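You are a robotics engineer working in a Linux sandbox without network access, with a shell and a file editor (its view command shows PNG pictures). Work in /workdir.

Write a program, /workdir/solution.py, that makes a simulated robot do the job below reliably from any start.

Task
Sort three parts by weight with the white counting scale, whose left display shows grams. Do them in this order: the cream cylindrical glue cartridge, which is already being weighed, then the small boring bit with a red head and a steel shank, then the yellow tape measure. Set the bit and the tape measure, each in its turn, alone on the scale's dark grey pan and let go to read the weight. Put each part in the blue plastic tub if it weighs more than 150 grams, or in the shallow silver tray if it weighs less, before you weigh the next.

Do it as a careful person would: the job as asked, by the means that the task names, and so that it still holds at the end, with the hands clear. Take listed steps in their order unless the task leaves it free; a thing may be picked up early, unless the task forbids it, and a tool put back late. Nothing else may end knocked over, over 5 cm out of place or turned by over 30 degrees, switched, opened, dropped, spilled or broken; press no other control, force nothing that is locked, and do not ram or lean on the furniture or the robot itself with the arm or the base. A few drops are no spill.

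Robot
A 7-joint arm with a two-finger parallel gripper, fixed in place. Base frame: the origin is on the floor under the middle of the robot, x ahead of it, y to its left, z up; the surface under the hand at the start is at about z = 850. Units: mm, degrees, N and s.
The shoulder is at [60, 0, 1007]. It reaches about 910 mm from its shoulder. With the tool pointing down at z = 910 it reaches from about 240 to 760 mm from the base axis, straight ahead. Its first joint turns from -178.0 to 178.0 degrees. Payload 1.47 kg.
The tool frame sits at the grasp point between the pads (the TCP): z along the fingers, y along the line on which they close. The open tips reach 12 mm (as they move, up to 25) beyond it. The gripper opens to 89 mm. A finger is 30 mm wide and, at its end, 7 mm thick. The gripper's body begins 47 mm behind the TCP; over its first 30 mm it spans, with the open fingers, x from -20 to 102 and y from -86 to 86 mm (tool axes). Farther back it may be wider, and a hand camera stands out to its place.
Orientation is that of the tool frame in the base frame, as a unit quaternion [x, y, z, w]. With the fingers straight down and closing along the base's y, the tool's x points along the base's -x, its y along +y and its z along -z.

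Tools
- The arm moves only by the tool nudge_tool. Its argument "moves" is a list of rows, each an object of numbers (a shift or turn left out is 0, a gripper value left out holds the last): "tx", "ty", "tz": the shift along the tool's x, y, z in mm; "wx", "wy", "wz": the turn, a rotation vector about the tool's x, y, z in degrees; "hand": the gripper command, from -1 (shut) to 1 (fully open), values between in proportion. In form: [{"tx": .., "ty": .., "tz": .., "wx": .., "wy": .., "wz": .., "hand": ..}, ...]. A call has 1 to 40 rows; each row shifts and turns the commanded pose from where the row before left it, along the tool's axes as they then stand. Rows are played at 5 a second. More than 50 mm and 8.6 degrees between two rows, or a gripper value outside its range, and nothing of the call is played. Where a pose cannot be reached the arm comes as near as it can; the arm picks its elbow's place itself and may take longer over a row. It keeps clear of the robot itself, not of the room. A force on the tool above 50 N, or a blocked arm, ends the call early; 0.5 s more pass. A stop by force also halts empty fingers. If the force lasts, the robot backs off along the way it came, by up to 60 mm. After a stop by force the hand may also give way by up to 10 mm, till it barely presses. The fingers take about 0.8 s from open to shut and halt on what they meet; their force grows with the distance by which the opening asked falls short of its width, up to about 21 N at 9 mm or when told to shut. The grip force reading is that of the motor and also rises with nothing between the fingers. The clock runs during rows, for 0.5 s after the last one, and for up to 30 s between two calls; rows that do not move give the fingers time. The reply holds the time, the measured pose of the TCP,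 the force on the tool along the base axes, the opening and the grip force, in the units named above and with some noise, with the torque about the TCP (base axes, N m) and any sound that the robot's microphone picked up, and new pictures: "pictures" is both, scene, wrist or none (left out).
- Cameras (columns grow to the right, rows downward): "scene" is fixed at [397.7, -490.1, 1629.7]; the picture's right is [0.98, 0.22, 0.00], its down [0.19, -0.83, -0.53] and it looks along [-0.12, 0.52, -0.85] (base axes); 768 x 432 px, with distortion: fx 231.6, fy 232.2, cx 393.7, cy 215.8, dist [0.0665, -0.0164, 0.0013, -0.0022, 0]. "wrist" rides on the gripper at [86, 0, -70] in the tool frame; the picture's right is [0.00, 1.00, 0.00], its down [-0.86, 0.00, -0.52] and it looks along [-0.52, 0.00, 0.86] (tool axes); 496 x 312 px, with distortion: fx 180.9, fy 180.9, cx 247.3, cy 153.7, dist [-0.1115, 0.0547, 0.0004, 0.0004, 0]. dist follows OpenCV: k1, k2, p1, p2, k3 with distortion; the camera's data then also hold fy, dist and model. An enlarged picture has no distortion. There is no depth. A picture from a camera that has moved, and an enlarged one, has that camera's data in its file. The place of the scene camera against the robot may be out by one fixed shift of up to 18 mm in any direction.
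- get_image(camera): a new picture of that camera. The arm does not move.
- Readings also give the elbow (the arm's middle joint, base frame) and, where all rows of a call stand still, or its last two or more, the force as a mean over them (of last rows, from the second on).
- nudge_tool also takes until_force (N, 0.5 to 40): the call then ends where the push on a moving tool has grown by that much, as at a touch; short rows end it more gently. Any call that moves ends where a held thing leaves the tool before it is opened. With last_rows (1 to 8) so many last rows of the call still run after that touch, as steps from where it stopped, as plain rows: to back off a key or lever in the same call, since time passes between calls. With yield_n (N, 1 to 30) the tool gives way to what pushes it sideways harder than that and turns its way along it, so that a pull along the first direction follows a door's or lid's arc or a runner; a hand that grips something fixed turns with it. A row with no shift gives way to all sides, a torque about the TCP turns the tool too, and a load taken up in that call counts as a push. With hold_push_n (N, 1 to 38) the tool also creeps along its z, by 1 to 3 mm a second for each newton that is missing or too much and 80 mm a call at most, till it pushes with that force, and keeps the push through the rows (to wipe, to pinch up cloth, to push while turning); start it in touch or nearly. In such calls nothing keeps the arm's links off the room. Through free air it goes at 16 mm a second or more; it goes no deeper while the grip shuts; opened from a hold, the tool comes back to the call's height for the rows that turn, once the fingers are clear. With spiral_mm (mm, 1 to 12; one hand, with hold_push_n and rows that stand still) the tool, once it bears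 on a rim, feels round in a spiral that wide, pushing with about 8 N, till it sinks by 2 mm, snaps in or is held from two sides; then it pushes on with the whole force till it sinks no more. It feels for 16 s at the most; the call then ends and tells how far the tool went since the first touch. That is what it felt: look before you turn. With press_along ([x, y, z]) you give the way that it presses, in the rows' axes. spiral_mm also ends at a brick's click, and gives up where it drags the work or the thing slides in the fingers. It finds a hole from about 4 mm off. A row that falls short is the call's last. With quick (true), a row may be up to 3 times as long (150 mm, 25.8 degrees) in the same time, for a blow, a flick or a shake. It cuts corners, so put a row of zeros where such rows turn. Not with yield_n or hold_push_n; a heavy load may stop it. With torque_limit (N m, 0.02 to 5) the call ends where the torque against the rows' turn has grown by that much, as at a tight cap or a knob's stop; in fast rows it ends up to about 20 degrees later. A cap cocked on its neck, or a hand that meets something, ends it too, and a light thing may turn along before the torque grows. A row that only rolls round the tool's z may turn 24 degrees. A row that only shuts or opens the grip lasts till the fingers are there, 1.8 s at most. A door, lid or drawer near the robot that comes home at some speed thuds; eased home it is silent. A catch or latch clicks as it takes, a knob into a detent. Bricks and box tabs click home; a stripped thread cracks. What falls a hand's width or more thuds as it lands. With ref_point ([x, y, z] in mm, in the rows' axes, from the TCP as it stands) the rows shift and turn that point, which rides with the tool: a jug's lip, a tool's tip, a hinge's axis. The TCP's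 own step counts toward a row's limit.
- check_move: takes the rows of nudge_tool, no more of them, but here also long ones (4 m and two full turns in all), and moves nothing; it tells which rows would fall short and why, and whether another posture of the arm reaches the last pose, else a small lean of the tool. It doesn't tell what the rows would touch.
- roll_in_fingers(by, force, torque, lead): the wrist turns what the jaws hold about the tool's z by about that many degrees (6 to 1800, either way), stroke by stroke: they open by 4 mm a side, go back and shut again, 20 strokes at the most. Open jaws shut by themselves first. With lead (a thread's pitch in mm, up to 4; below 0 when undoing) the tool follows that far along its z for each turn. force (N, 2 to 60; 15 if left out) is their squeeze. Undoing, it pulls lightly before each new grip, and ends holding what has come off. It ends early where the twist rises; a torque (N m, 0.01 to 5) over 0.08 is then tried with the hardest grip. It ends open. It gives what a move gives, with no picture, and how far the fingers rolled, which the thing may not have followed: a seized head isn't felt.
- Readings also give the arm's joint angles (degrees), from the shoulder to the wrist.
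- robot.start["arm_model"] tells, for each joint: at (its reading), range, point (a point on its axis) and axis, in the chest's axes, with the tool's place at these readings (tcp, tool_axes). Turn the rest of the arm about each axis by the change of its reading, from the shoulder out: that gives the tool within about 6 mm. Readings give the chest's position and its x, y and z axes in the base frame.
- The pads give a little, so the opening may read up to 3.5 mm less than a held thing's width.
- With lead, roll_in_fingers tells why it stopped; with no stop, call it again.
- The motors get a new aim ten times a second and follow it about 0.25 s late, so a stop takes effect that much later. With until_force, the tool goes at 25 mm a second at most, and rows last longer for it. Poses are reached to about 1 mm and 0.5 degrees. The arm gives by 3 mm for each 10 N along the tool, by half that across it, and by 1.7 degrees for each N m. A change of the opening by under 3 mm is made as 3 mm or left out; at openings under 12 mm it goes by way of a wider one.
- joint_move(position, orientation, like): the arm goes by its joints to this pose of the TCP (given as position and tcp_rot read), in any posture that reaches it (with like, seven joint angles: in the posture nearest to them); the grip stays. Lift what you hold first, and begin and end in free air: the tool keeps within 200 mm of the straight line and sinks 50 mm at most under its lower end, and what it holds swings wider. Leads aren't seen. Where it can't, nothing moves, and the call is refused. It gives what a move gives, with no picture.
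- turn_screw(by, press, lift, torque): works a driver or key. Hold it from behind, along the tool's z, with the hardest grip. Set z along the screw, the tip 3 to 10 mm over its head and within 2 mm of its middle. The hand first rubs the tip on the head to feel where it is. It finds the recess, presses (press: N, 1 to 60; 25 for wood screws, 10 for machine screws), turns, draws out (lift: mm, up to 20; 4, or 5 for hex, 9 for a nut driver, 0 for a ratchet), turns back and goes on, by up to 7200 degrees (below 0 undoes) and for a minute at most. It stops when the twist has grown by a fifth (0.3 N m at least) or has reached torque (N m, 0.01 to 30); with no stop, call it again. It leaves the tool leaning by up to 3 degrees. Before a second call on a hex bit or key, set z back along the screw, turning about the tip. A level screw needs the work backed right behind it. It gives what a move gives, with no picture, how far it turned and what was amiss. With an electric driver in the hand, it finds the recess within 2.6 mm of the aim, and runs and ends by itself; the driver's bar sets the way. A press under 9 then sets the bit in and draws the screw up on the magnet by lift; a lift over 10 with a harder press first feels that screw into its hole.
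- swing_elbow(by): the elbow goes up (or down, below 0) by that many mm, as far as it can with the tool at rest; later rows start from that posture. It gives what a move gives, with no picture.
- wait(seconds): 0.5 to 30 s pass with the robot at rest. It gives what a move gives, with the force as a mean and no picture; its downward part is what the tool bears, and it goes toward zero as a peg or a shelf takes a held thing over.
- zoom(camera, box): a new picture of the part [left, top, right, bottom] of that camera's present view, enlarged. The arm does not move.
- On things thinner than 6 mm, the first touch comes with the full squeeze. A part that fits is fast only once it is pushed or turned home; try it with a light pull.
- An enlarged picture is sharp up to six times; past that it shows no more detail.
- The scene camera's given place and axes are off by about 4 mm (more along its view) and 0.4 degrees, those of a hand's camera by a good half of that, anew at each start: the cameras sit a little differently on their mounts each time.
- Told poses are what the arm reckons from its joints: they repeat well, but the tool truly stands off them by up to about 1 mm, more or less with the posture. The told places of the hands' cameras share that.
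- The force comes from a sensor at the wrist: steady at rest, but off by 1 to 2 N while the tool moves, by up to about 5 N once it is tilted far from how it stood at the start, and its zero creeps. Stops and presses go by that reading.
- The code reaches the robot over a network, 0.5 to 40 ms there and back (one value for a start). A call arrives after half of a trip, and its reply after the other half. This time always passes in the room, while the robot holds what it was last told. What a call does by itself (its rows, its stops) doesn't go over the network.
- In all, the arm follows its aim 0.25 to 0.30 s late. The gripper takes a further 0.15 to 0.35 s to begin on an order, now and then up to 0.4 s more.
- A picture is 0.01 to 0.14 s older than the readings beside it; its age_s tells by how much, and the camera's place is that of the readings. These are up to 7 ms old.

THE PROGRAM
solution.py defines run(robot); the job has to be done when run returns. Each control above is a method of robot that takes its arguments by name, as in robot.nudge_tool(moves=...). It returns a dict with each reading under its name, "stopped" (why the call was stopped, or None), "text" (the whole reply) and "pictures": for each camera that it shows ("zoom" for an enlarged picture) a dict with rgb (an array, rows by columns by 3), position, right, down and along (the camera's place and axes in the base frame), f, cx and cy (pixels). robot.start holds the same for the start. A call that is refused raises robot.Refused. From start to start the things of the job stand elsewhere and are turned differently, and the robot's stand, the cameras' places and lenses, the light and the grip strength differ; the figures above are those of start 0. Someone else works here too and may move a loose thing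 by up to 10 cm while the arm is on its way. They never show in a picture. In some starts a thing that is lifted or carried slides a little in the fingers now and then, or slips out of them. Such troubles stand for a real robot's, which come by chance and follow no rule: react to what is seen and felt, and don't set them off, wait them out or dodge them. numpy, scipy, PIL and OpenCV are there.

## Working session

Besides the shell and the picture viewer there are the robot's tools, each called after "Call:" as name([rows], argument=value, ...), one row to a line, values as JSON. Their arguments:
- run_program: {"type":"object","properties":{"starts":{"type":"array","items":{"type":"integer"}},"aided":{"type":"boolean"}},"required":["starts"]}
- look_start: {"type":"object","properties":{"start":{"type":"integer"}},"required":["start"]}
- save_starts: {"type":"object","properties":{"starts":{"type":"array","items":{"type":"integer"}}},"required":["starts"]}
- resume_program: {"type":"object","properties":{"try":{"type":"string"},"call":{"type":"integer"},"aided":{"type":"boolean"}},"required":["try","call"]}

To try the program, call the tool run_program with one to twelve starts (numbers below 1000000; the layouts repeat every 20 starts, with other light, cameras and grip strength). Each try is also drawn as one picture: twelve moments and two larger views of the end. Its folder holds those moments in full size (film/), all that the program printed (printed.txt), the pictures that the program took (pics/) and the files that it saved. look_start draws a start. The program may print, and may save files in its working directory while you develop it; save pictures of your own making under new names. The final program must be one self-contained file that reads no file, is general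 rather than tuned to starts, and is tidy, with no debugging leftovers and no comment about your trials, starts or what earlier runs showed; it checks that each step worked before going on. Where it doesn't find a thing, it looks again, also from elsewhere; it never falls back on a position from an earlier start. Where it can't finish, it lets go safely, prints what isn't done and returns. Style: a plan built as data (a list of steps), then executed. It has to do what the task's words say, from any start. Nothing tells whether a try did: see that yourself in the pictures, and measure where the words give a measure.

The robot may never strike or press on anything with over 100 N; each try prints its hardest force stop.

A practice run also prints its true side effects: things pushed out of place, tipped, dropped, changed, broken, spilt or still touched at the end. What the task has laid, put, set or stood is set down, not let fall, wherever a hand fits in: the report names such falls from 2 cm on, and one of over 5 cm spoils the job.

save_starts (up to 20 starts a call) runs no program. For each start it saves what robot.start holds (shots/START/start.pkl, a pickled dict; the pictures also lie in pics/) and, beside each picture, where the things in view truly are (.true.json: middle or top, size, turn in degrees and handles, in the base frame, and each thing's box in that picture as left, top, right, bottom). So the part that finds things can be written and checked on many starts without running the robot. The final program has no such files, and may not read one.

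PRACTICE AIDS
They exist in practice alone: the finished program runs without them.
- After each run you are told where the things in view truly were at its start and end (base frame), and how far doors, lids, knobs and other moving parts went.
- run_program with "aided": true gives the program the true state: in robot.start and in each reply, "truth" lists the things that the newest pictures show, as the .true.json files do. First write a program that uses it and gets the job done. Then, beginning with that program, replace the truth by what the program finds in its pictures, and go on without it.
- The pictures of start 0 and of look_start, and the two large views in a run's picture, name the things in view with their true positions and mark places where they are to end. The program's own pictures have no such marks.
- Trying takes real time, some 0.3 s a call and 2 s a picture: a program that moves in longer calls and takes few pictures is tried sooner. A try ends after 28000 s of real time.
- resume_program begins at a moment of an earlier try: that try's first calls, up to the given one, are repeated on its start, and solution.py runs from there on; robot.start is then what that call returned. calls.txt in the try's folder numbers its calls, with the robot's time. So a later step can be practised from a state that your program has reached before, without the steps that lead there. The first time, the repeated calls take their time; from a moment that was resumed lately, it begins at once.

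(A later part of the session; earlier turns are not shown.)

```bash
            if not self.in_bin(name):
                self.transfer(name, self.bin_for(name))
                self.locate(name)
            if not self.in_bin(name):
                raise Setback("it is not in its bin")
        self.persist(attempt)

    def confirm(self):
        """Look at every part once more, and put right any that has strayed."""
        for name in reversed(self.grams):
            self.persist(lambda: self.inspect(self.bin_for(name)))
            self.sort(name)

    def finish(self):
        """Set down whatever is still held and take the hand clear."""
        try:
            self.recover()
            if self.survey_poses:
                self.travel(min(self.survey_poses, key=lambda pose: abs(pose.yaw - azimuth(self.arm.pose.position))))
        except (Setback, self.robot.Refused) as trouble:
            print(f"could not take the hand clear: {trouble}")

    # ---- judging

    def bin_for(self, name):
        return "tub" if self.grams[name] > LIMIT_GRAMS else "tray"

    def on_pan(self, name):
        """Whether the pan bears all of the part: none of it may lean on the housing."""
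        part = self.bench.parts.get(name)
        if part is None or self.bench.station_under(part.middle) != "scale":
            return False
        return to_local(part.middle, self.bench.stations["scale"])[0] - part.stance.radius > HOUSING_END + 7

    def in_bin(self, name):
        part = self.bench.parts.get(name)
        return part is not None and self.bench.station_under(part.middle) == self.bin_for(name)

    def persist(self, attempt):
        for _ in range(ATTEMPTS):
            try:
                return attempt()
            except (Setback, self.robot.Refused) as trouble:
                print(f"trying again: {trouble}")
                try:
                    self.recover()
                except (Setback, self.robot.Refused) as further:
                    print(f"while backing off: {further}")
        raise GiveUp("too many failed attempts")

    def recover(self):
        """End up empty-handed, with open fingers, above the things on the bench."""
        if self.load and self.gripping():
            self.lower(self.arm.pose.at_height(BENCH_Z))
        if self.arm.opening < FULL_OPENING - 3:
            self.arm.set_opening(self.arm.opening + 26)
        self.load = None
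        if "scale" in self.bench.stations:
            self.arm.go(self.raised(self.arm.pose, self.bench.headroom(), hand_points(FULL_OPENING)), gently=True)
        self.arm.set_opening(FULL_OPENING)
        self.arm.rest(1.5)

    # ---- looking

    def view_of(self, picture):
        bodies = finger_blocks(self.arm.opening) + ([self.load[1]] if self.load else [])
        return View(picture, self.wood["wrist"], [self.arm.pose.carry(body) for body in bodies])

    def look(self):
        view = self.view_of(self.robot.get_image(camera="wrist")["pictures"]["wrist"])
        if len(self.bench.stations) == len(STATIONS):
            self.bench.carve(view)
        return view

    def note_parts(self, views, names=tuple(STANCES)):
        """Record where the views show the parts; returns whether all of them were seen."""
        found = 0
        for name in names:
            sightings = [s for s in (self.bench.find_part(name, view) for view in views) if s]
            if sightings:
                self.bench.parts[name] = max(sightings, key=lambda sighting: sighting.match)
                found += 1
        return found == len(names)

    def viewpoints(self, point, distance):
        """Hand poses that look at a point from above, from up to three sides."""
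        headroom, points = self.bench.headroom(), self.moving_points()
        for twist in (0, 50, -50):
            for pitch in (25, 35, 45, 55, 65):
                pose = HandPose(point, azimuth(point) + twist, pitch)
                slant = np.radians(pitch - CAMERA_LEAN + 10)
                camera = point - distance * (np.sin(slant) * heading(pose.yaw) - np.cos(slant) * UP)
                pose = self.raised(replace(pose, position=camera - CAMERA_IN_TOOL @ pose.axes), headroom, points)
                if pose.in_reach():
                    yield pose
                    break

    def inspect(self, name):
        """Find a bin afresh, first where it was last seen."""
        middle = self.bench.stations[name][:3] + UP * STATIONS[name].height
        for pose in [*self.viewpoints(middle, 330), *self.survey_poses]:
            self.travel(pose)
            if self.bench.find_station(name, [self.look()]):
                return
        raise Setback(f"the {name} is not to be seen")

    def locate(self, name):
        """Find a part from close by: where it was last seen, else anywhere on the bench."""
        for search in (False, True, True):
            if search and not self.search(name):
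                continue
            for pose in self.viewpoints(self.bench.parts[name].middle, 210) if name in self.bench.parts else ():
                self.travel(pose)
                view = self.look()
                if self.note_parts([view], [name]):
                    if view.pixel_size(self.bench.parts[name].middle) < 1.8:
                        return
                    break
        raise Setback(f"the {name} is not to be seen")

    def search(self, name):
        """Look over the bench and into the bins until a part shows."""
        self.bench.parts.pop(name, None)
        if self.note_parts([self.look()], [name]):
            return True
        scene = View(self.robot.get_image(camera="scene")["pictures"]["scene"], self.wood["scene"])
        if self.note_parts([scene], [name]):
            return True
        over_stations = [pose for station in self.bench.stations.values()
                         for pose in self.viewpoints(station[:3], 380)]
        for pose in self.survey_poses + over_stations:
            self.travel(pose)
            if self.note_parts([self.look()], [name]):
                return True
        return False

    def read_scale(self):
        """The grams on the left display, once two pictures in a row agree."""
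        scale = self.bench.stations["scale"]
        window = to_base(GRAMS_WINDOW.mean(0), scale)
        headroom, points = self.bench.headroom(), self.moving_points()
        side = 1 if self.arm.pose.twist >= 0 else -1
        for out, up, sign in ((115, 120, side), (115, 120, -side), (70, 150, side), (150, 100, -side), (70, 150, -side)):
            position = window + np.array([-out, -55 * sign, up]) @ frame(scale[3])
            pose = self.raised(HandPose(position, azimuth(position) + sign * (MAX_TWIST - 5), 0), headroom, points)
            if not pose.in_reach():
                continue
            self.travel(pose)
            camera, previous = self.look(), None
            pixels = camera.project(to_base(GRAMS_WINDOW, scale))
            box = np.clip([pixels.min(0) - 18, pixels.max(0) + 18], 0, camera.shape[::-1]).astype(int)
            for _ in range(4 if camera.sees(pixels).all() else 0):
                ink = window_ink(Camera(self.robot.zoom(camera="wrist", box=box.ravel().tolist())["pictures"]["zoom"]), scale)
                grams = None if ink is None else read_number(ink)
                if grams is not None and grams == previous:
                    return grams
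                previous = grams
                self.arm.rest()
        raise Setback("the display cannot be read")

    # ---- planning

    def moving_points(self):
        points = hand_points(self.arm.opening)
        return np.vstack([points, self.load[1]]) if self.load else points

    @staticmethod
    def raised(pose, headroom, points, margin=25):
        """The pose, lifted as far as it takes to hover over what is below."""
        return pose.at_height(pose.position[2] + max(margin - headroom(pose.carry(points)), 0))

    def travel(self, goal):
        """Go to a pose in an arch that clears everything on the way."""
        start, headroom, points = self.arm.pose, self.bench.headroom(), self.moving_points()
        turn = wrap(azimuth(goal.position) - azimuth(start.position)) + goal.twist - start.twist
        shares = np.linspace(0, 1, 41)
        line = [HandPose(start.position + s * (goal.position - start.position), start.yaw + s * turn,
                         start.pitch + s * (goal.pitch - start.pitch)) for s in shares]
        needed = np.array([self.raised(pose, headroom, points).position[2] for pose in line])
        arch = np.minimum(np.maximum.accumulate(needed), np.maximum.accumulate(needed[::-1])[::-1])
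        path = [start]
        for pose, z in zip(line, arch):
            pose = pose.at_height(z)
            while pose.stretch() > 644 and np.hypot(*(pose.position - SHOULDER)[:2]) > 300:
                pose = replace(pose, position=pose.position - 3 * heading(azimuth(pose.position)))
            path.append(pose)
        self.arm.follow(path + [goal], gently=self.load is not None)

    @staticmethod
    def grip_pose(part, yaw, pitch):
        """The hand round a part, drawn back until its tips clear the surface."""
        pose = HandPose(part.pose[:3] + UP * part.stance.grip_height, yaw, pitch)
        lean = np.radians(pitch)
        spare = part.stance.grip_height - tip_reach(part.stance.grip_width) * np.cos(lean) - 16 * np.sin(lean) - 4
        return replace(pose, position=pose.position + pose.axes[2] * min(spare, 0) / np.cos(lean))

    @staticmethod
    def opening_for(part):
        return min(part.stance.grip_width + 28, FULL_OPENING)

    @staticmethod
    def pose_cost(pose, gap):
        return 0.02 * abs(pose.twist) + 0.03 * max(25 - gap, 0) ** 2 + 6 * max(5 - gap, 0)

    def grips(self, name, pitches=PITCHES):
        """For each pitch, the best grip on a part as (cost, pose, hover)."""
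        part = self.bench.parts[name]
        clearance, headroom = self.bench.clearance(part.pose[2], name), self.bench.headroom()
        points, open_hand = hand_points(self.opening_for(part)), hand_points(FULL_OPENING)
        yaws = [part.pose[3] + h for h in part.stance.headings] or azimuth(part.pose) + np.arange(-135, 136, 15)
        best = {}
        for pitch in pitches:
            options = []
            for yaw in yaws:
                pose = self.grip_pose(part, yaw, pitch)
                hover = self.raised(pose.at_height(part.pose[2] + part.stance.height + 45), headroom, open_hand)
                if pose.in_reach() and hover.in_reach():
                    askew = abs((yaw - part.pose[3] + 45) % 90 - 45) if part.stance.headings else 0
                    options.append((self.pose_cost(pose, clearance(pose.carry(points))) + 0.05 * askew, pose, hover))
            if options:
                best[pitch] = min(options, key=lambda option: option[0])
        return best

    def placements(self, name, part, target, pitches):
        """For each pitch, the best way to set a part down at a station as (cost, pose, hover)."""
        station, station_pose = STATIONS[target], self.bench.stations[target]
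        level = BENCH_Z + station.floor_height
        clearance, headroom = self.bench.clearance(level, name), self.bench.headroom()
        hand, body = hand_points(self.opening_for(part)), prism(circle(part.stance.radius), 0, 10)
        margin = min(part.stance.radius, 40) + (35 if target == "scale" else 8)
        x0, x1, y0, y1 = station.floor
        spots = [(x, y) for x in range(-100, 101, 10) for y in range(-60, 61, 20)
                 if x0 + margin <= x <= x1 - margin and y0 + margin <= y <= y1 - margin]
        centres = to_base([(*spot, station.floor_height) for spot in spots], station_pose)
        strays = np.linalg.norm(np.array(spots)[:, None] - station.best_spots, axis=2).min(1)
        own_gaps = clearance(centres[:, None] + body)
        best = {}
        for pitch in pitches:
            options = []
            for twist in range(-90, 91, 30):
                yaw = azimuth(station_pose) + twist
                grip = self.grip_pose(replace(part, pose=np.zeros(4)), yaw, pitch)
                gaps = np.minimum(own_gaps + 8, clearance(centres[:, None] + grip.carry(hand)))
                lifts = 25 - headroom(centres[:, None] + np.vstack([grip.carry(hand), body]))
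                for centre, gap, stray, lift in zip(centres, gaps, strays, lifts):
                    pose = replace(grip, position=grip.position + centre)
                    hover = pose.at_height(pose.position[2] + max(lift, station.height - station.floor_height + 25, 35))
                    options.append((self.pose_cost(pose, gap) + 0.04 * stray, pose, hover))
            options.sort(key=lambda option: option[0])
            usable = next((o for o in options if o[1].in_reach() and o[2].in_reach()), None)
            if usable:
                best[pitch] = usable
        return best

    # ---- handling

    def transfer(self, name, target):
        """Move a located part to a station, keeping it upright."""
        self.pick(name, target)
        self.place(name, target)

    def pick(self, name, target):
        """Grip a part with a pitch that also suits the target, and lift it."""
        landings = self.placements(name, self.bench.parts[name], target, PITCHES)
        for _ in range(4):
            part = self.bench.parts[name]
            grips = self.grips(name, landings)
            if not grips:
                raise Setback(f"the {name} is out of reach")
            pitch = min(grips, key=lambda p: grips[p][0] + landings[p][0] + 0.12 * p)
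            _, grip, hover = grips[pitch]
            self.travel(hover)
            if not self.note_parts([self.look()], [name]):
                self.locate(name)
                continue
            seen = self.bench.parts[name]
            if seen.stance is part.stance and np.linalg.norm((seen.pose - part.pose)[:3]) < 7:
                break
        else:
            raise Setback(f"the {name} does not stay put")
        grip = self.grip_pose(seen, grip.yaw, pitch)
        self.arm.set_opening(self.opening_for(seen))
        self.arm.go(grip.at_height(hover.position[2]), gently=True)
        if self.arm.feel(grip, 5, 5) and self.arm.pose.position[2] > grip.position[2] + 4:
            raise Setback("the fingers met something on the way down")
        self.arm.set_opening(0)
        if abs(self.arm.opening - seen.stance.grip_width) > 5:
            raise Setback(f"the fingers closed to {self.arm.opening} mm")
        body = to_base(prism(circle(seen.stance.radius), 0, seen.stance.height), seen.pose)
        self.load = (seen, (body - grip.position) @ grip.axes.T)
        self.carry(lambda: self.arm.go(grip.at_height(hover.position[2]), gently=True), name)

    def gripping(self):
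        return abs(self.arm.opening - self.load[0].stance.grip_width) < 8

    def carry(self, move, name):
        """Make a move with the load; if that is lost, note where it will have fallen."""
        self.bench.parts.pop(name, None)
        try:
            move()
        finally:
            if not self.gripping():
                below = self.arm.pose.position
                self.bench.parts[name] = replace(self.load[0], pose=np.array([*below[:2], self.bench.level_under(below), 0]))
                self.load = None
        if self.load is None:
            raise Setback(f"the {name} slipped out")

    def place(self, name, target):
        """Carry the load to a station, make sure that this still stands there, and set it down."""
        part, pitch = self.load[0], min(PITCHES, key=lambda p: abs(p - self.arm.pose.pitch))
        for _ in range(4):
            landing = self.placements(name, part, target, [pitch]).get(pitch)
            if landing is None:
                raise Setback(f"the {target} is out of reach")
            _, pose, hover = landing
            self.carry(lambda: self.travel(hover), name)
            if target == "scale" or self.still_there(target):
                break
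            self.carry(lambda: self.refind(target, pitch), name)
        else:
            raise Setback(f"the {target} does not stay put")
        self.carry(lambda: self.lower(pose.at_height(pose.position[2] - 12)), name)
        self.arm.set_opening(self.opening_for(part))
        self.load = None
        offset = self.grip_pose(replace(part, pose=np.zeros(4)), pose.yaw, pitch).position
        self.bench.parts[name] = replace(part, pose=np.append(pose.position - offset, 0))
        self.arm.go(self.raised(hover, self.bench.headroom(), hand_points(FULL_OPENING)), gently=True)
        self.arm.set_opening(FULL_OPENING)

    def still_there(self, name):
        """Whether the bin's rim shows where it is believed to be."""
        view, station, before = self.look(), STATIONS[name], self.bench.stations[name]
        target = (view, signed_distance(view.colours[station.colour]), station.body, station.height - 5)
        pose, match, shown = fit(before, [target])
        rim = to_base(station.body, pose) - to_base(station.body, before)
        return match > 0.45 and shown > 0.2 and np.linalg.norm(rim, axis=1).max() < 12

    def refind(self, name, pitch):
        """Find a bin again from higher up, without tilting the load."""
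        middle = self.bench.stations[name]
        views = []
        for radius, twist in ((40, 0), (60, 60), (60, -60)):
            pose = HandPose(middle[:3] + UP * 250 - radius * heading(azimuth(middle)), azimuth(middle) + twist, pitch)
            while not pose.in_reach() and pose.stretch() > 400:
                pose = replace(pose, position=pose.position - 10 * heading(azimuth(middle)))
            self.travel(pose)
            views.append(self.look())
            if self.bench.find_station(name, views):
                return

    def lower(self, goal):
        """Sink with the load until a surface bears it, or the goal is reached."""
        for _ in range(6):
            hanging = self.arm.rest()
            stopped = self.arm.feel(goal, 2.5, 3)
            if not stopped or not self.gripping() or self.arm.rest() > hanging + 0.6:
                return


def run(robot):
    job = Job(robot)
    for index, (action, part) in enumerate(PLAN):
        try:
            getattr(job, action)(*([part] if part else []))
        except (GiveUp, Setback, robot.Refused) as trouble:
            print(f"stopped: {trouble}")
            print("not done: " + ", ".join(f"{a} {p or ''}".strip() for a, p in PLAN[index:]))
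            break
    job.finish()
EOF
python3 - <<'EOF'
s=open('main.py').read().replace('@@GLYPHS@@',open('glyphs.txt').read());open('main.py','w').write(s)
EOF
cat > t_ocr.py <<'EOF'
import pickle,numpy as np,main as M
S=pickle.load(open('../runs/004_start18/saved.pkl','rb'))
for k in ['disp0','dispw','disp1','d0']+['press%d'%i for i in range(14)]:
    out=[]
    for e in ([0,0,0,0],[4,4,0,1],[-4,-4,0,-1]):
        ink=M.window_ink(M.Camera(S[k]),np.array([650,100,850,0.])+e);out.append(None if ink is None else M.read_number(ink))
    print(k,out,end='; ')
EOF
python3 t_ocr.py
cat > t_per.py <<'EOF'
import time,numpy as np,main as M
from data import *;from sheet import *
from scipy.spatial.transform import Rotation
np.set_printoptions(precision=1,suppress=True,linewidth=200)
def view(p,wood):
    R=Rotation.from_quat(p['rot']);return M.View(p,wood,[R.apply(b)+p['tcp'] for b in M.finger_blocks(p['width'])])
N={'glue cartridge':'cartridge','boring bit':'bit','tape measure':'tape'}
ims=[]
for n,S in probes().items():
    t=time.time();L=layout(n);wood=M.wood_chroma(S['start_wrist']['rgb']);B=M.Bench()
    V={k:view(p,wood) for k,p in S.items() if 'scene' not in k}
    vs=[v for k,v in V.items() if 'near' not in k]
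    B.find_top(vs);out=[]
    for s in M.STATIONS:
        ok=B.find_station(s,vs)
        out.append(f"{s} {ok and np.r_[B.stations[s][:2]-L[s][:2],(B.stations[s][3]-L[s][3]+(180 if s=='scale' else 90))%(360 if s=='scale' else 180)-(180 if s=='scale' else 90)]}")
    print(n,*out,round(time.time()-t,1))
    out=[]
    for name,k in N.items():
        for kk in('_far','_near'):
            key=name.replace('boring','hinge boring')+kk;r=B.find_part(name,V[key]);tr=S[key]['truth'][name.replace('boring','hinge boring')]['centre']
            out.append(f"{k[:3]}{kk[1]} "+(f"{M.STANCES[name].index(r.stance)} {r.pose[:2]-tr[:2]} {r.match:.2f}"+(f" y{(r.pose[3]-L[k][3])%360:.0f}" if k=='tape' else '') if r else 'NONE'))
            if r:B.parts[name]=r
    print('   ',*out,sep=' | ')
    for v in vs:B.carve(v)
    ims.append(np.clip((B.heights()-850)*1.1+20*B.top,0,255).astype(np.uint8)[50:,200:])
sheet(ims,'/tmp/a.png',cols=5,w=300)
EOF
python3 t_per.py
```

```text
disp0 [197, 197, 197]; dispw [197, 197, 197]; disp1 [290, 290, 290]; d0 [197, 197, 197]; press0 [233, 233, None]; press1 [420, 420, None]; press2 [478, 478, None]; press3 [478, 478, None]; press4 [620, 620, None]; press5 [770, 770, None]; press6 [926, 926, None]; press7 [1063, 1063, None]; press8 [1226, 1226, None]; press9 [1328, 1328, None]; press10 [1428, 1428, None]; press11 [1713, 1713, None]; press12 [1823, 1823, None]; press13 [2060, 2060, None]; 21 scale False tub [-2.   5.2  0.6] tray False 2.8Traceback (most recent call last):
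  File "/workdir/dev/t_per.py", line 21, in <module>
    key=name.replace('boring','hinge boring')+kk;r=B.find_part(name,V[key]);tr=S[key]['truth'][name.replace('boring','hinge boring')]['centre']
                                                   ~~~~~~~~~~~^^^^^^^^^^^^^
  File "/workdir/dev/main.py", line 566, in find_part
    scale = self.stations["scale"]
            ~~~~~~~~~~~~~^^^^^^^^^
KeyError: 'scale'
```

```bash
cd /workdir; wc -l dev/main.py; sed -n 1,420p dev/main.py
```

```text
1168 dev/main.py
"""Weigh three parts on the counting scale and sort them into the tub or the tray.

Things are found by colour and located by fitting their known shapes to the
outlines in the pictures.  A height map of the bench guides the hand.  Units are
mm, degrees, N and g.  A thing's pose is (x, y, height it rests on, yaw).
"""
from dataclasses import dataclass, replace

import cv2
import numpy as np
from scipy.spatial.transform import Rotation

PLAN = [
    ("survey", None),
    ("weigh", "glue cartridge"),
    ("sort", "glue cartridge"),
    ("weigh", "boring bit"),
    ("sort", "boring bit"),
    ("weigh", "tape measure"),
    ("sort", "tape measure"),
    ("confirm", None),
]
LIMIT_GRAMS = 150
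ATTEMPTS = 8

BENCH_Z = 850.0
SHOULDER = np.array([60.0, 0.0, 1007.0])
CAMERA_IN_TOOL = np.array([86.0, 0.0, -70.0])
CAMERA_LEAN = 31.0
FULL_OPENING = 89.0
MAX_TWIST = 138.0
PITCHES = (0, 10, 20, 30, 40, 50)
UP = np.array([0.0, 0.0, 1.0])


class Setback(Exception):
    """A move did not work out; look again and retry."""


class GiveUp(Exception):
    """The step cannot be finished."""


# ------------------------------------------------------------------ shapes

def heading(angle):
    return np.array([np.cos(np.radians(angle)), np.sin(np.radians(angle)), 0.0])


def wrap(angle):
    return (angle + 180.0) % 360.0 - 180.0


def azimuth(point):
    return np.degrees(np.arctan2(point[1] - SHOULDER[1], point[0] - SHOULDER[0]))


def polar(angle, radius, z):
    return np.array([*SHOULDER[:2], z]) + radius * heading(angle)


def frame(yaw):
    return np.array([heading(yaw), heading(yaw + 90), UP])


def to_base(points, pose):
    return np.asarray(points, float) @ frame(pose[3]) + pose[:3]


def to_local(points, pose):
    return (np.asarray(points, float) - pose[:3]) @ frame(pose[3]).T


def circle(radius, x=0.0, y=0.0):
    return np.array([heading(a)[:2] * radius + (x, y) for a in range(0, 360, 15)])


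def rectangle(x0, x1, y0, y1, corner=0.0):
    points = [(x0 + corner, y0 + corner), (x1 - corner, y0 + corner),
              (x1 - corner, y1 - corner), (x0 + corner, y1 - corner)]
    return np.vstack([circle(corner, *p) for p in points]) if corner else np.array(points, float)


def prism(outline, z0, z1):
    return np.array([(x, y, z) for z in (z0, z1) for x, y in outline])


def on_side(outline, thickness):
    """A prism lying with its axis along y."""
    return np.array([(x, y, z - outline[:, 1].min())
                     for y in (-thickness / 2, thickness / 2) for x, z in outline])


@dataclass(frozen=True, eq=False)
class Stance:
    """One way in which a part can rest, and how to grip it then."""
    body: np.ndarray      # corners of the coloured body
    radius: float         # room that the whole part takes
    height: float
    grip_height: float
    grip_width: float
    headings: tuple       # usable hand yaws relative to the part's; empty for any
    yaw_period: float     # turn after which it looks the same; 0 if round


TAPE_OUTLINE = np.vstack([circle(31.5), [(46.5, 0.0)]])
TAPE_ON_EDGE = np.vstack([circle(31.5), [(34.0, -31.5)]])
PART_COLOURS = {"glue cartridge": "cream", "boring bit": "red", "tape measure": "yellow"}
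STANCES = {
    "glue cartridge": (
        Stance(prism(circle(31), 0, 60), 31, 60, 40, 62, (), 0),
        Stance(on_side(circle(31), 60), 43, 62, 36, 61, (0, 90, 180, 270), 180)),
    "boring bit": (
        Stance(prism(circle(17.5), 0, 10), 18, 62, 46, 10, (), 0),
        Stance(on_side(circle(17.5), 12), 50, 35, 17, 35, (90, 270), 180)),
    "tape measure": (
        Stance(prism(TAPE_OUTLINE, 1, 32), 44, 34, 18, 63,
               (0, -15, 15, -30, 30, 180, 165, 195, 150, 210), 360),
        Stance(on_side(TAPE_ON_EDGE, 32), 40, 64, 38, 33, (0, 180), 360)),
}


@dataclass(frozen=True, eq=False)
class Station:
    """A box-like thing that parts are set on or in."""
    colour: str
    body: np.ndarray
    size: tuple
    height: float
    floor: tuple          # (x0, x1, y0, y1) of the surface that takes parts
    floor_height: float
    best_spots: tuple


STATIONS = {
    "scale": Station("grey", np.vstack([prism(rectangle(-200, -115, -138, 138), 8, 86),
                                        prism(rectangle(-110, 190, -135, 135), 8, 86)]),
                     (392, 276), 86, (-110, 190, -135, 135), 86, ((0, 0),)),
    "tub": Station("blue", np.vstack([prism(rectangle(-132, 132, -97, 97, 33), 66, 70),
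                                      prism(rectangle(-116, 116, -81, 81, 25), 0, 1)]),
                   (264, 194), 70, (-110, 110, -76, 76), 4, ((-50, 0), (50, 0))),
    "tray": Station("grey", prism(rectangle(-100, 100, -80, 80), 0, 40),
                    (200, 160), 40, (-94, 94, -74, 74), 3, ((-30, 0), (0, 0), (30, 0))),
}
# Features of the scale in its own frame; its front faces -x.
TARE_BUTTON = prism(circle(12.5, -160, 90), 88, 100)
DIAL = prism(rectangle(-230, -198, -122, -78), 25, 66)
GRAMS_WINDOW = np.array([(-200, 127, 65.5), (-200, 41, 65.5), (-200, 41, 35.5), (-200, 127, 35.5)])
DISPLAYS = prism(rectangle(-203, -197, -58, 131), 31, 70)
HOUSING_END = -115.0


@dataclass
class Sighting:
    stance: Stance
    pose: np.ndarray
    match: float

    @property
    def middle(self):
        return self.pose[:3] + UP * self.stance.height / 2


# -------------------------------------------------------------------- hand

@dataclass(frozen=True, eq=False)
class HandPose:
    """TCP position, heading of the camera side, and lean of the fingers toward it."""
    position: np.ndarray
    yaw: float
    pitch: float

    @property
    def axes(self):
        out, lean = heading(self.yaw), np.radians(self.pitch)
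        return np.array([out * np.cos(lean) + UP * np.sin(lean), heading(self.yaw - 90),
                         out * np.sin(lean) - UP * np.cos(lean)])

    @property
    def twist(self):
        return wrap(self.yaw - azimuth(self.position))

    def at_height(self, z):
        return replace(self, position=np.array([*self.position[:2], z]))

    def carry(self, points):
        return points @ self.axes + self.position

    def stretch(self):
        """Distance from the shoulder to the wrist joint."""
        axis = self.axes[2]
        flange = self.position - 247 * axis - SHOULDER
        along = flange @ axis
        return np.hypot(along, np.linalg.norm(flange - along * axis) - 76)

    def in_reach(self):
        return 270 < self.stretch() < 636 and abs(self.twist) <= MAX_TWIST


def tip_reach(opening):
    """How far the finger tips stand out beyond the TCP."""
    return 25 - 13 * (max(opening - 10, 0) / 79) ** 2


def finger_blocks(opening):
    """Corners of the convex pieces of both fingers, in tool axes."""
    half, tip, spread = opening / 2, tip_reach(opening), opening / FULL_OPENING
    knuckle_y, knuckle_z = 54 + 33 * spread, -40 - 27 * spread
    profiles = [[(half, tip), (half + 8, tip), (half + 15, tip - 14), (half + 15, tip - 46), (half, tip - 46)],
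                [(half + 16, tip - 36), (knuckle_y, knuckle_z), (50, knuckle_z - 25), (half / 2, -47)]]
    return [np.array([(x, side * y, z) for x in (-16, 16) for y, z in profile])
            for side in (-1, 1) for profile in profiles]


def hand_points(opening):
    """Points on the edges and undersides of the hand, in tool axes."""
    points = []
    for block in finger_blocks(opening):
        for face in np.split(block, 2):
            edge = np.vstack([np.linspace(a, b, 4, endpoint=False) for a, b in zip(face, np.roll(face, -1, 0))])
            points += [edge, edge * (0, 1, 1)]
    for x0, x1, y, z in ((-27, 27, 52, -47), (-32, 32, 52, -85), (-58, -34, 22, -82), (-38, 38, 52, -135),
                         (70, 104, 19, -60), (80, 110, 19, -82), (36, 76, 10, -98), (-45, 45, 45, -190)):
        points.append([(u, v, z) for u in np.linspace(x0, x1, 4) for v in np.linspace(-y, y, 2 + y // 9)])
    return np.unique(np.vstack(points).round(1), axis=0)


# ------------------------------------------------------------------ vision

def chroma(rgb):
    """Log red/green and log blue/green, which shading leaves alone, and the brightness."""
    smooth = cv2.GaussianBlur(rgb.astype(np.float32), (0, 0), 0.8) + 3
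    return np.log(smooth[..., 0] / smooth[..., 1]), np.log(smooth[..., 2] / smooth[..., 1]), smooth.max(2)


def wood_chroma(rgb):
    """The bench's colour in this picture, as the reference for the camera's colour cast."""
    a, b, bright = chroma(rgb)
    orange = (a > 0.1) & (a < 0.42) & (b < -0.18) & (b > -0.65) & (bright > 70) & (bright < 250)
    if orange.sum() < 500:
        raise GiveUp("the bench is not in view")
    centre = np.median(a[orange]), np.median(b[orange])
    for _ in range(4):
        near = orange & (abs(a - centre[0]) < 0.05) & (abs(b - centre[1]) < 0.08)
        centre = a[near].mean(), b[near].mean()
    return centre


def disc(radius):
    return cv2.getStructuringElement(cv2.MORPH_ELLIPSE, (2 * radius + 1,) * 2)


def signed_distance(mask):
    """Distance to the mask's edge in cells, negative inside."""
    mask = mask.astype(np.uint8)
    outside = cv2.distanceTransform(1 - mask, cv2.DIST_L2, 5)
    inside = cv2.distanceTransform(mask, cv2.DIST_L2, 5)
    return np.where(mask, 0.5 - np.minimum(inside, 1e4), np.minimum(outside, 1e4) - 0.5)


def sample(image, pixels, interpolation=cv2.INTER_LINEAR):
    grid = np.atleast_3d(pixels.T).T.astype(np.float32) if pixels.ndim == 2 else pixels.astype(np.float32)
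    values = cv2.remap(image, grid, None, interpolation, borderMode=cv2.BORDER_REPLICATE)
    return values[0] if pixels.ndim == 2 else values


class Camera:
    """The geometry of one picture."""

    def __init__(self, picture):
        self.rgb = np.ascontiguousarray(picture["rgb"])
        self.shape = self.rgb.shape[:2]
        self.origin = np.array(picture["position"], float)
        self.axes = np.array([picture["right"], picture["down"], picture["along"]], float)
        self.focal = np.array([picture["f"], picture.get("fy", picture["f"])], float)
        self.centre = np.array([picture["cx"], picture["cy"]], float)
        self.distortion = np.array(picture.get("dist", np.zeros(5)), float)

    def pinhole(self, points):
        local = (points - self.origin) @ self.axes.T
        return local[..., :2] / np.maximum(local[..., 2:], 1e-3)

    def project(self, points):
        flat = self.pinhole(points)
        x, y = flat[..., 0], flat[..., 1]
        k1, k2, p1, p2, _ = self.distortion
        r2 = x * x + y * y
        near = np.minimum(r2, 4.5)
        gain = 1 + near * (k1 + k2 * near)
        slant = near / np.maximum(r2, 1e-9)
        bent = np.stack([x * gain + slant * (2 * p1 * x * y + p2 * (r2 + 2 * x * x)),
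                         y * gain + slant * (2 * p2 * x * y + p1 * (r2 + 2 * y * y))], -1)
        return np.clip(bent * self.focal + self.centre, -5000, 5000)

    def on_level(self, pixel, z):
        """Where a pixel's ray meets a level, or None."""
        stop = (cv2.TERM_CRITERIA_COUNT, 30, 0)
        bent = ((np.array(pixel, float) - self.centre) / self.focal).reshape(1, 1, 2)
        flat = cv2.undistortPointsIter(bent, np.eye(3), self.distortion, None, None, stop).ravel()
        ray = np.append(flat, 1) @ self.axes
        return self.origin + ray * (z - self.origin[2]) / ray[2] if ray[2] < -0.1 else None

    def pixel_size(self, point):
        return max((point - self.origin) @ self.axes[2], 20.0) / self.focal[0]

    def outline(self, corners, count=72):
        """Points along a convex body's outline, and their outward normals in the picture."""
        flat = self.pinhole(corners)
        order = cv2.convexHull(flat.astype(np.float32), returnPoints=False).ravel()
        edges = flat[np.roll(order, -1)] - flat[order]
        lengths = np.linalg.norm(edges, axis=1) + 1e-9
        ends = np.cumsum(lengths)
        marks = (np.arange(count) + 0.5) / count * ends[-1]
        index = np.searchsorted(ends, marks)
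        left = ((ends[index] - marks) / lengths[index])[:, None]
        points = corners[order[index]] * left + corners[np.roll(order, -1)[index]] * (1 - left)
        return points, edges[index, ::-1] * (1, -1) / lengths[index, None]

    def cover(self, corners):
        """Mask of the pixels that a convex body covers."""
        mask = np.zeros(self.shape, np.uint8)
        if ((corners - self.origin) @ self.axes[2]).min() > 5:
            polygon = self.project(self.outline(corners, 200)[0])
            cv2.fillPoly(mask, [polygon.round().astype(np.int32)], 1)
        return mask > 0


class View(Camera):
    """A picture sorted into colours, less what the hand and its load hide."""

    def __init__(self, picture, wood, hiding=()):
        super().__init__(picture)
        a, b, bright = chroma(self.rgb)
        a, b, lit = a - wood[0], b - wood[1], bright > 38
        sallow = -(a + 0.62 * b)
        yellow = lit & (sallow > 0.1) & ((b < -0.17) | ((a < -0.175) & (b < 0.08)))
        self.colours = {
            "wood": lit & (abs(sallow) < 0.06) & (b < 0.17) & (b > -0.2),
            "cream": lit & (sallow > 0.06) & (b < 0.17) & (b > -0.2) & ~yellow,
            "yellow": yellow,
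            "red": lit & (sallow < -0.25) & (b < 0.38) & (a > 0.12),
            "blue": (a < -0.38) & (b > 0.52),
            "grey": (b >= 0.17) & (b < 0.52) & (a < 0.0) & (a > -0.42),
        }
        hidden = np.zeros(self.shape, np.uint8)
        for corners in hiding:
            hidden |= self.cover(corners)
        if hiding:
            hidden[int(0.88 * self.shape[0]):] = 1
        self.open = np.pad(cv2.dilate(hidden, disc(7))[2:-2, 2:-2] == 0, 2)

    def sees(self, pixels):
        return sample(self.open.view(np.uint8), pixels, cv2.INTER_NEAREST) > 0


def fit(pose, targets, turn=True):
    """Move a pose until its bodies' outlines lie on the edges of their masks.

    A target is (view, signed distance to the mask, corners, lowest height that counts).
    Returns the pose, how well the outlines match (0 to 1) and the share of them in view.
    """
    pose = np.array(pose, float)
    steps = np.array([(1, 0, 0, 0), (0, 1, 0, 0), (0, 0, 0, 1)], float)[:3 if turn else 2]
    for slack in (30, 24, 16, 12, 8, 6, 5, 5, None):
        slopes, gaps, grains, shown = [], [], [], []
        for view, distance, corners, lowest in targets:
            points, normals = view.outline(to_base(corners, pose))
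            local, pixels = to_local(points, pose), view.project(points)
            grain = view.pixel_size(points.mean(0))
            counts = local[:, 2] >= lowest
            keep = counts & view.sees(pixels)
            moved = [view.project(to_base(local, pose + step)) - pixels for step in steps]
            slopes.append(np.stack([(m * normals).sum(1) for m in moved], 1)[keep] * grain)
            gaps.append(sample(distance, pixels)[keep] * grain)
            grains.append(np.full(keep.sum(), grain))
            shown.append(keep.sum() / max(counts.sum(), 1))
        slope, gap, grain = np.vstack(slopes), np.concatenate(gaps), np.concatenate(grains)
        if len(gap) < 12:
            return pose, 0.0, 0.0
        if slack is None:
            return pose, np.exp(-0.5 * (gap / np.maximum(1.8, grain)) ** 2).mean(), max(shown)
        weight = np.maximum(1 - (gap / np.maximum(slack, 3 * grain)) ** 2, 0) ** 2
        normal = slope.T @ (slope * weight[:, None]) + 0.3 * np.eye(len(steps))
        pose -= np.linalg.solve(normal, slope.T @ (weight * gap)) @ steps


# ----------------------------------------------------------------- display

GLYPH_ROWS = """
............ ............ ............ ............ ............ ............ ............ ............ ............ ............
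.....+++.... ............ ....++++.... ....++++.... .......++... ............ .....+++.... ............ .....+++.... ....+++.....
...######+.. ...+####.... ..+######+.. ..+######+.. .....+####.. .#########+. ...######+.. +##########. ..+#######.. ..+######...
..+#######+. ..+#####.... .+########+. .+########+. .....#####.. .#########+. ..########+. +##########. ..#########. .+########..
..###++####. .#######.... .####++####. .####++####. ....+#####.. .###++++++.. .+###++####. .+#########. .####..+###+ .####++###+.
.+###...###. .##++###.... +###...+###. +###....###. ....######.. .###........ .###+...##+. .......+###. .###+...###+ +###...+###.
.###+...###+ .#..+###.... .+++...+###. ..+.....###. ...#######.. .###........ .###........ .......###.. .###+...###+ +###....###.
.###+...+##+ ....+###.... .......+###. .......+###. ..+##++###.. .###.+#++... +###..++.... ......+##+.. .+###...###+ +###....###.
.###+...+##+ ....+###.... ......+###+. .....+####+. ..###.+###.. +#########.. +########+.. ......###... ..####+####. +###...+###.
.###+...+### ....+###.... ......####.. ....#####+.. .+##..+###.. +#########+. +#########+. .....###+... ...#######.. +###+..####+
.###+...+### ....+###.... ....+####... ....######.. .###..+###.. +###+++####. +####++####. .....###.... ..########+. .##########.
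.###+...+### ....+###.... ...+####.... .....++####. ###...+###.. .++....+###+ +###+..+###+ ....###+.... .+###..+###+ ..#########.
.###+...+##+ ....+###.... ..+####..... ........###+ ###+++####++ ........###+ +###....###+ ....###+.... .###+...#### ...+##+.###.
.###+...###+ ....+###.... ..####...... .+++....#### ############ ........###+ +###....###+ ...+###..... .###....+### ........###.
.+###...###. ....+###.... .####....... +###....###+ ############ +##+....###. .###+...###+ ...####..... .###+...+### .+++...+###.
..###+.+###. ....####.... +####++++++. +####..+###+ ......####.. +###+..####. .####..####. ...###+..... .####...#### .###+.+###+.
..########+. .##########. ###########+ .##########. ......+###.. .#########+. .+########+. ...###+..... .+#########. .#########..
...######+.. +##########. ###########. ..########.. ......+###.. ..#######+.. ..+######+.. ...###+..... ..########+. ..#######...
....+##+.... .+++++#+#++. +++++++++++. ...++##++... .......++... ...++##+.... ....+##+.... ...+++...... ....+###+... ...+###+....
............ ............ ............ ............ ............ ............ ............ ............ ............ ............
"""
INK = {".": 0.0, "+": 0.5, "#": 1.0}
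GLYPHS = [np.array([[INK[c] for c in row.split()[digit]] for row in GLYPH_ROWS.split("\n")[1:-1]], np.float32)
          for digit in range(10)]
DIGIT_PITCH = 19.2
PIXELS_PER_MM = 3


def window_ink(camera, scale_pose):
    """The grams window seen square on, as a map of its lit strokes, or None."""
    corners = to_base(GRAMS_WINDOW, scale_pose)
```

```bash
cd /workdir; cat dev/t_per.py; cat dev/data.py; cat dev/sheet.py
```

```text
import time,numpy as np,main as M
from data import *;from sheet import *
from scipy.spatial.transform import Rotation
np.set_printoptions(precision=1,suppress=True,linewidth=200)
def view(p,wood):
    R=Rotation.from_quat(p['rot']);return M.View(p,wood,[R.apply(b)+p['tcp'] for b in M.finger_blocks(p['width'])])
N={'glue cartridge':'cartridge','boring bit':'bit','tape measure':'tape'}
ims=[]
for n,S in probes().items():
    t=time.time();L=layout(n);wood=M.wood_chroma(S['start_wrist']['rgb']);B=M.Bench()
    V={k:view(p,wood) for k,p in S.items() if 'scene' not in k}
    vs=[v for k,v in V.items() if 'near' not in k]
    B.find_top(vs);out=[]
    for s in M.STATIONS:
        ok=B.find_station(s,vs)
        out.append(f"{s} {ok and np.r_[B.stations[s][:2]-L[s][:2],(B.stations[s][3]-L[s][3]+(180 if s=='scale' else 90))%(360 if s=='scale' else 180)-(180 if s=='scale' else 90)]}")
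    print(n,*out,round(time.time()-t,1))
    out=[]
    for name,k in N.items():
        for kk in('_far','_near'):
            key=name.replace('boring','hinge boring')+kk;r=B.find_part(name,V[key]);tr=S[key]['truth'][name.replace('boring','hinge boring')]['centre']
            out.append(f"{k[:3]}{kk[1]} "+(f"{M.STANCES[name].index(r.stance)} {r.pose[:2]-tr[:2]} {r.match:.2f}"+(f" y{(r.pose[3]-L[k][3])%360:.0f}" if k=='tape' else '') if r else 'NONE'))
            if r:B.parts[name]=r
    print('   ',*out,sep=' | ')
    for v in vs:B.carve(v)
    ims.append(np.clip((B.heights()-850)*1.1+20*B.top,0,255).astype(np.uint8)[50:,200:])
sheet(ims,'/tmp/a.png',cols=5,w=300)
import pickle,glob,json,numpy as np
def probes():
    out={}
    for f in sorted(glob.glob('/workdir/runs/00[56]_start*/saved.pkl')):
        S=pickle.load(open(f,'rb'))
        if len(S)>5: out[int(f.split('start')[1].split('/')[0])]=S
    return out
def shots():
    out={}
    for d in glob.glob('/workdir/shots/*'):
        s=pickle.load(open(d+'/start.pkl','rb'));T={}
        for c in('scene','wrist'):
            for th in json.load(open(f'{d}/pics/000_{c}.true.json'))['things']:
                if th['name']!='scale pan' or 'top' in th: T.setdefault(th['name'],th)
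        s['T']=T;out[int(d.split('/')[-1])]=s
    return dict(sorted(out.items()))
LAY={}
def layout(n):
    if not LAY:
        for i,s in shots().items():
            if i<20:
                T=s['T'];L={k:np.array(T[v]['centre']+[T[v]['yaw']]) for k,v in dict(cartridge='glue cartridge',bit='hinge boring bit',tape='tape measure',tub='picking tub',tray='drip tray').items()}
                if 'scale pan' in T:
                    a=T['scale pan']['yaw']+90;c=np.array(T['scale pan']['top'][:2])-40*np.array([np.cos(np.radians(a)),np.sin(np.radians(a))])
                else: a=0;c=T['counting scale']['centre'][:2]
                L['scale']=np.array([*c,850,a]);LAY[i]=L
    return LAY[n%20]
import numpy as np, cv2
from PIL import Image
def sheet(ims,path,cols=3,w=496,labels=None):
    ims=[cv2.resize(np.ascontiguousarray(i),(w,int(round(i.shape[0]*w/i.shape[1]))),interpolation=cv2.INTER_AREA) for i in ims]
    h=max(i.shape[0] for i in ims);rows=(len(ims)+cols-1)//cols
    W=np.zeros((h*rows,w*cols,3),np.uint8)
    for j,i in enumerate(ims):
        if i.ndim==2:i=np.dstack([i]*3)
        i=i.copy()
        if labels: cv2.putText(i,str(labels[j]),(3,13),0,0.45,(0,0,0),3);cv2.putText(i,str(labels[j]),(3,13),0,0.45,(255,255,255),1)
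        W[(j//cols)*h:(j//cols)*h+i.shape[0],(j%cols)*w:(j%cols+1)*w]=i
    Image.fromarray(W).save(path)
```

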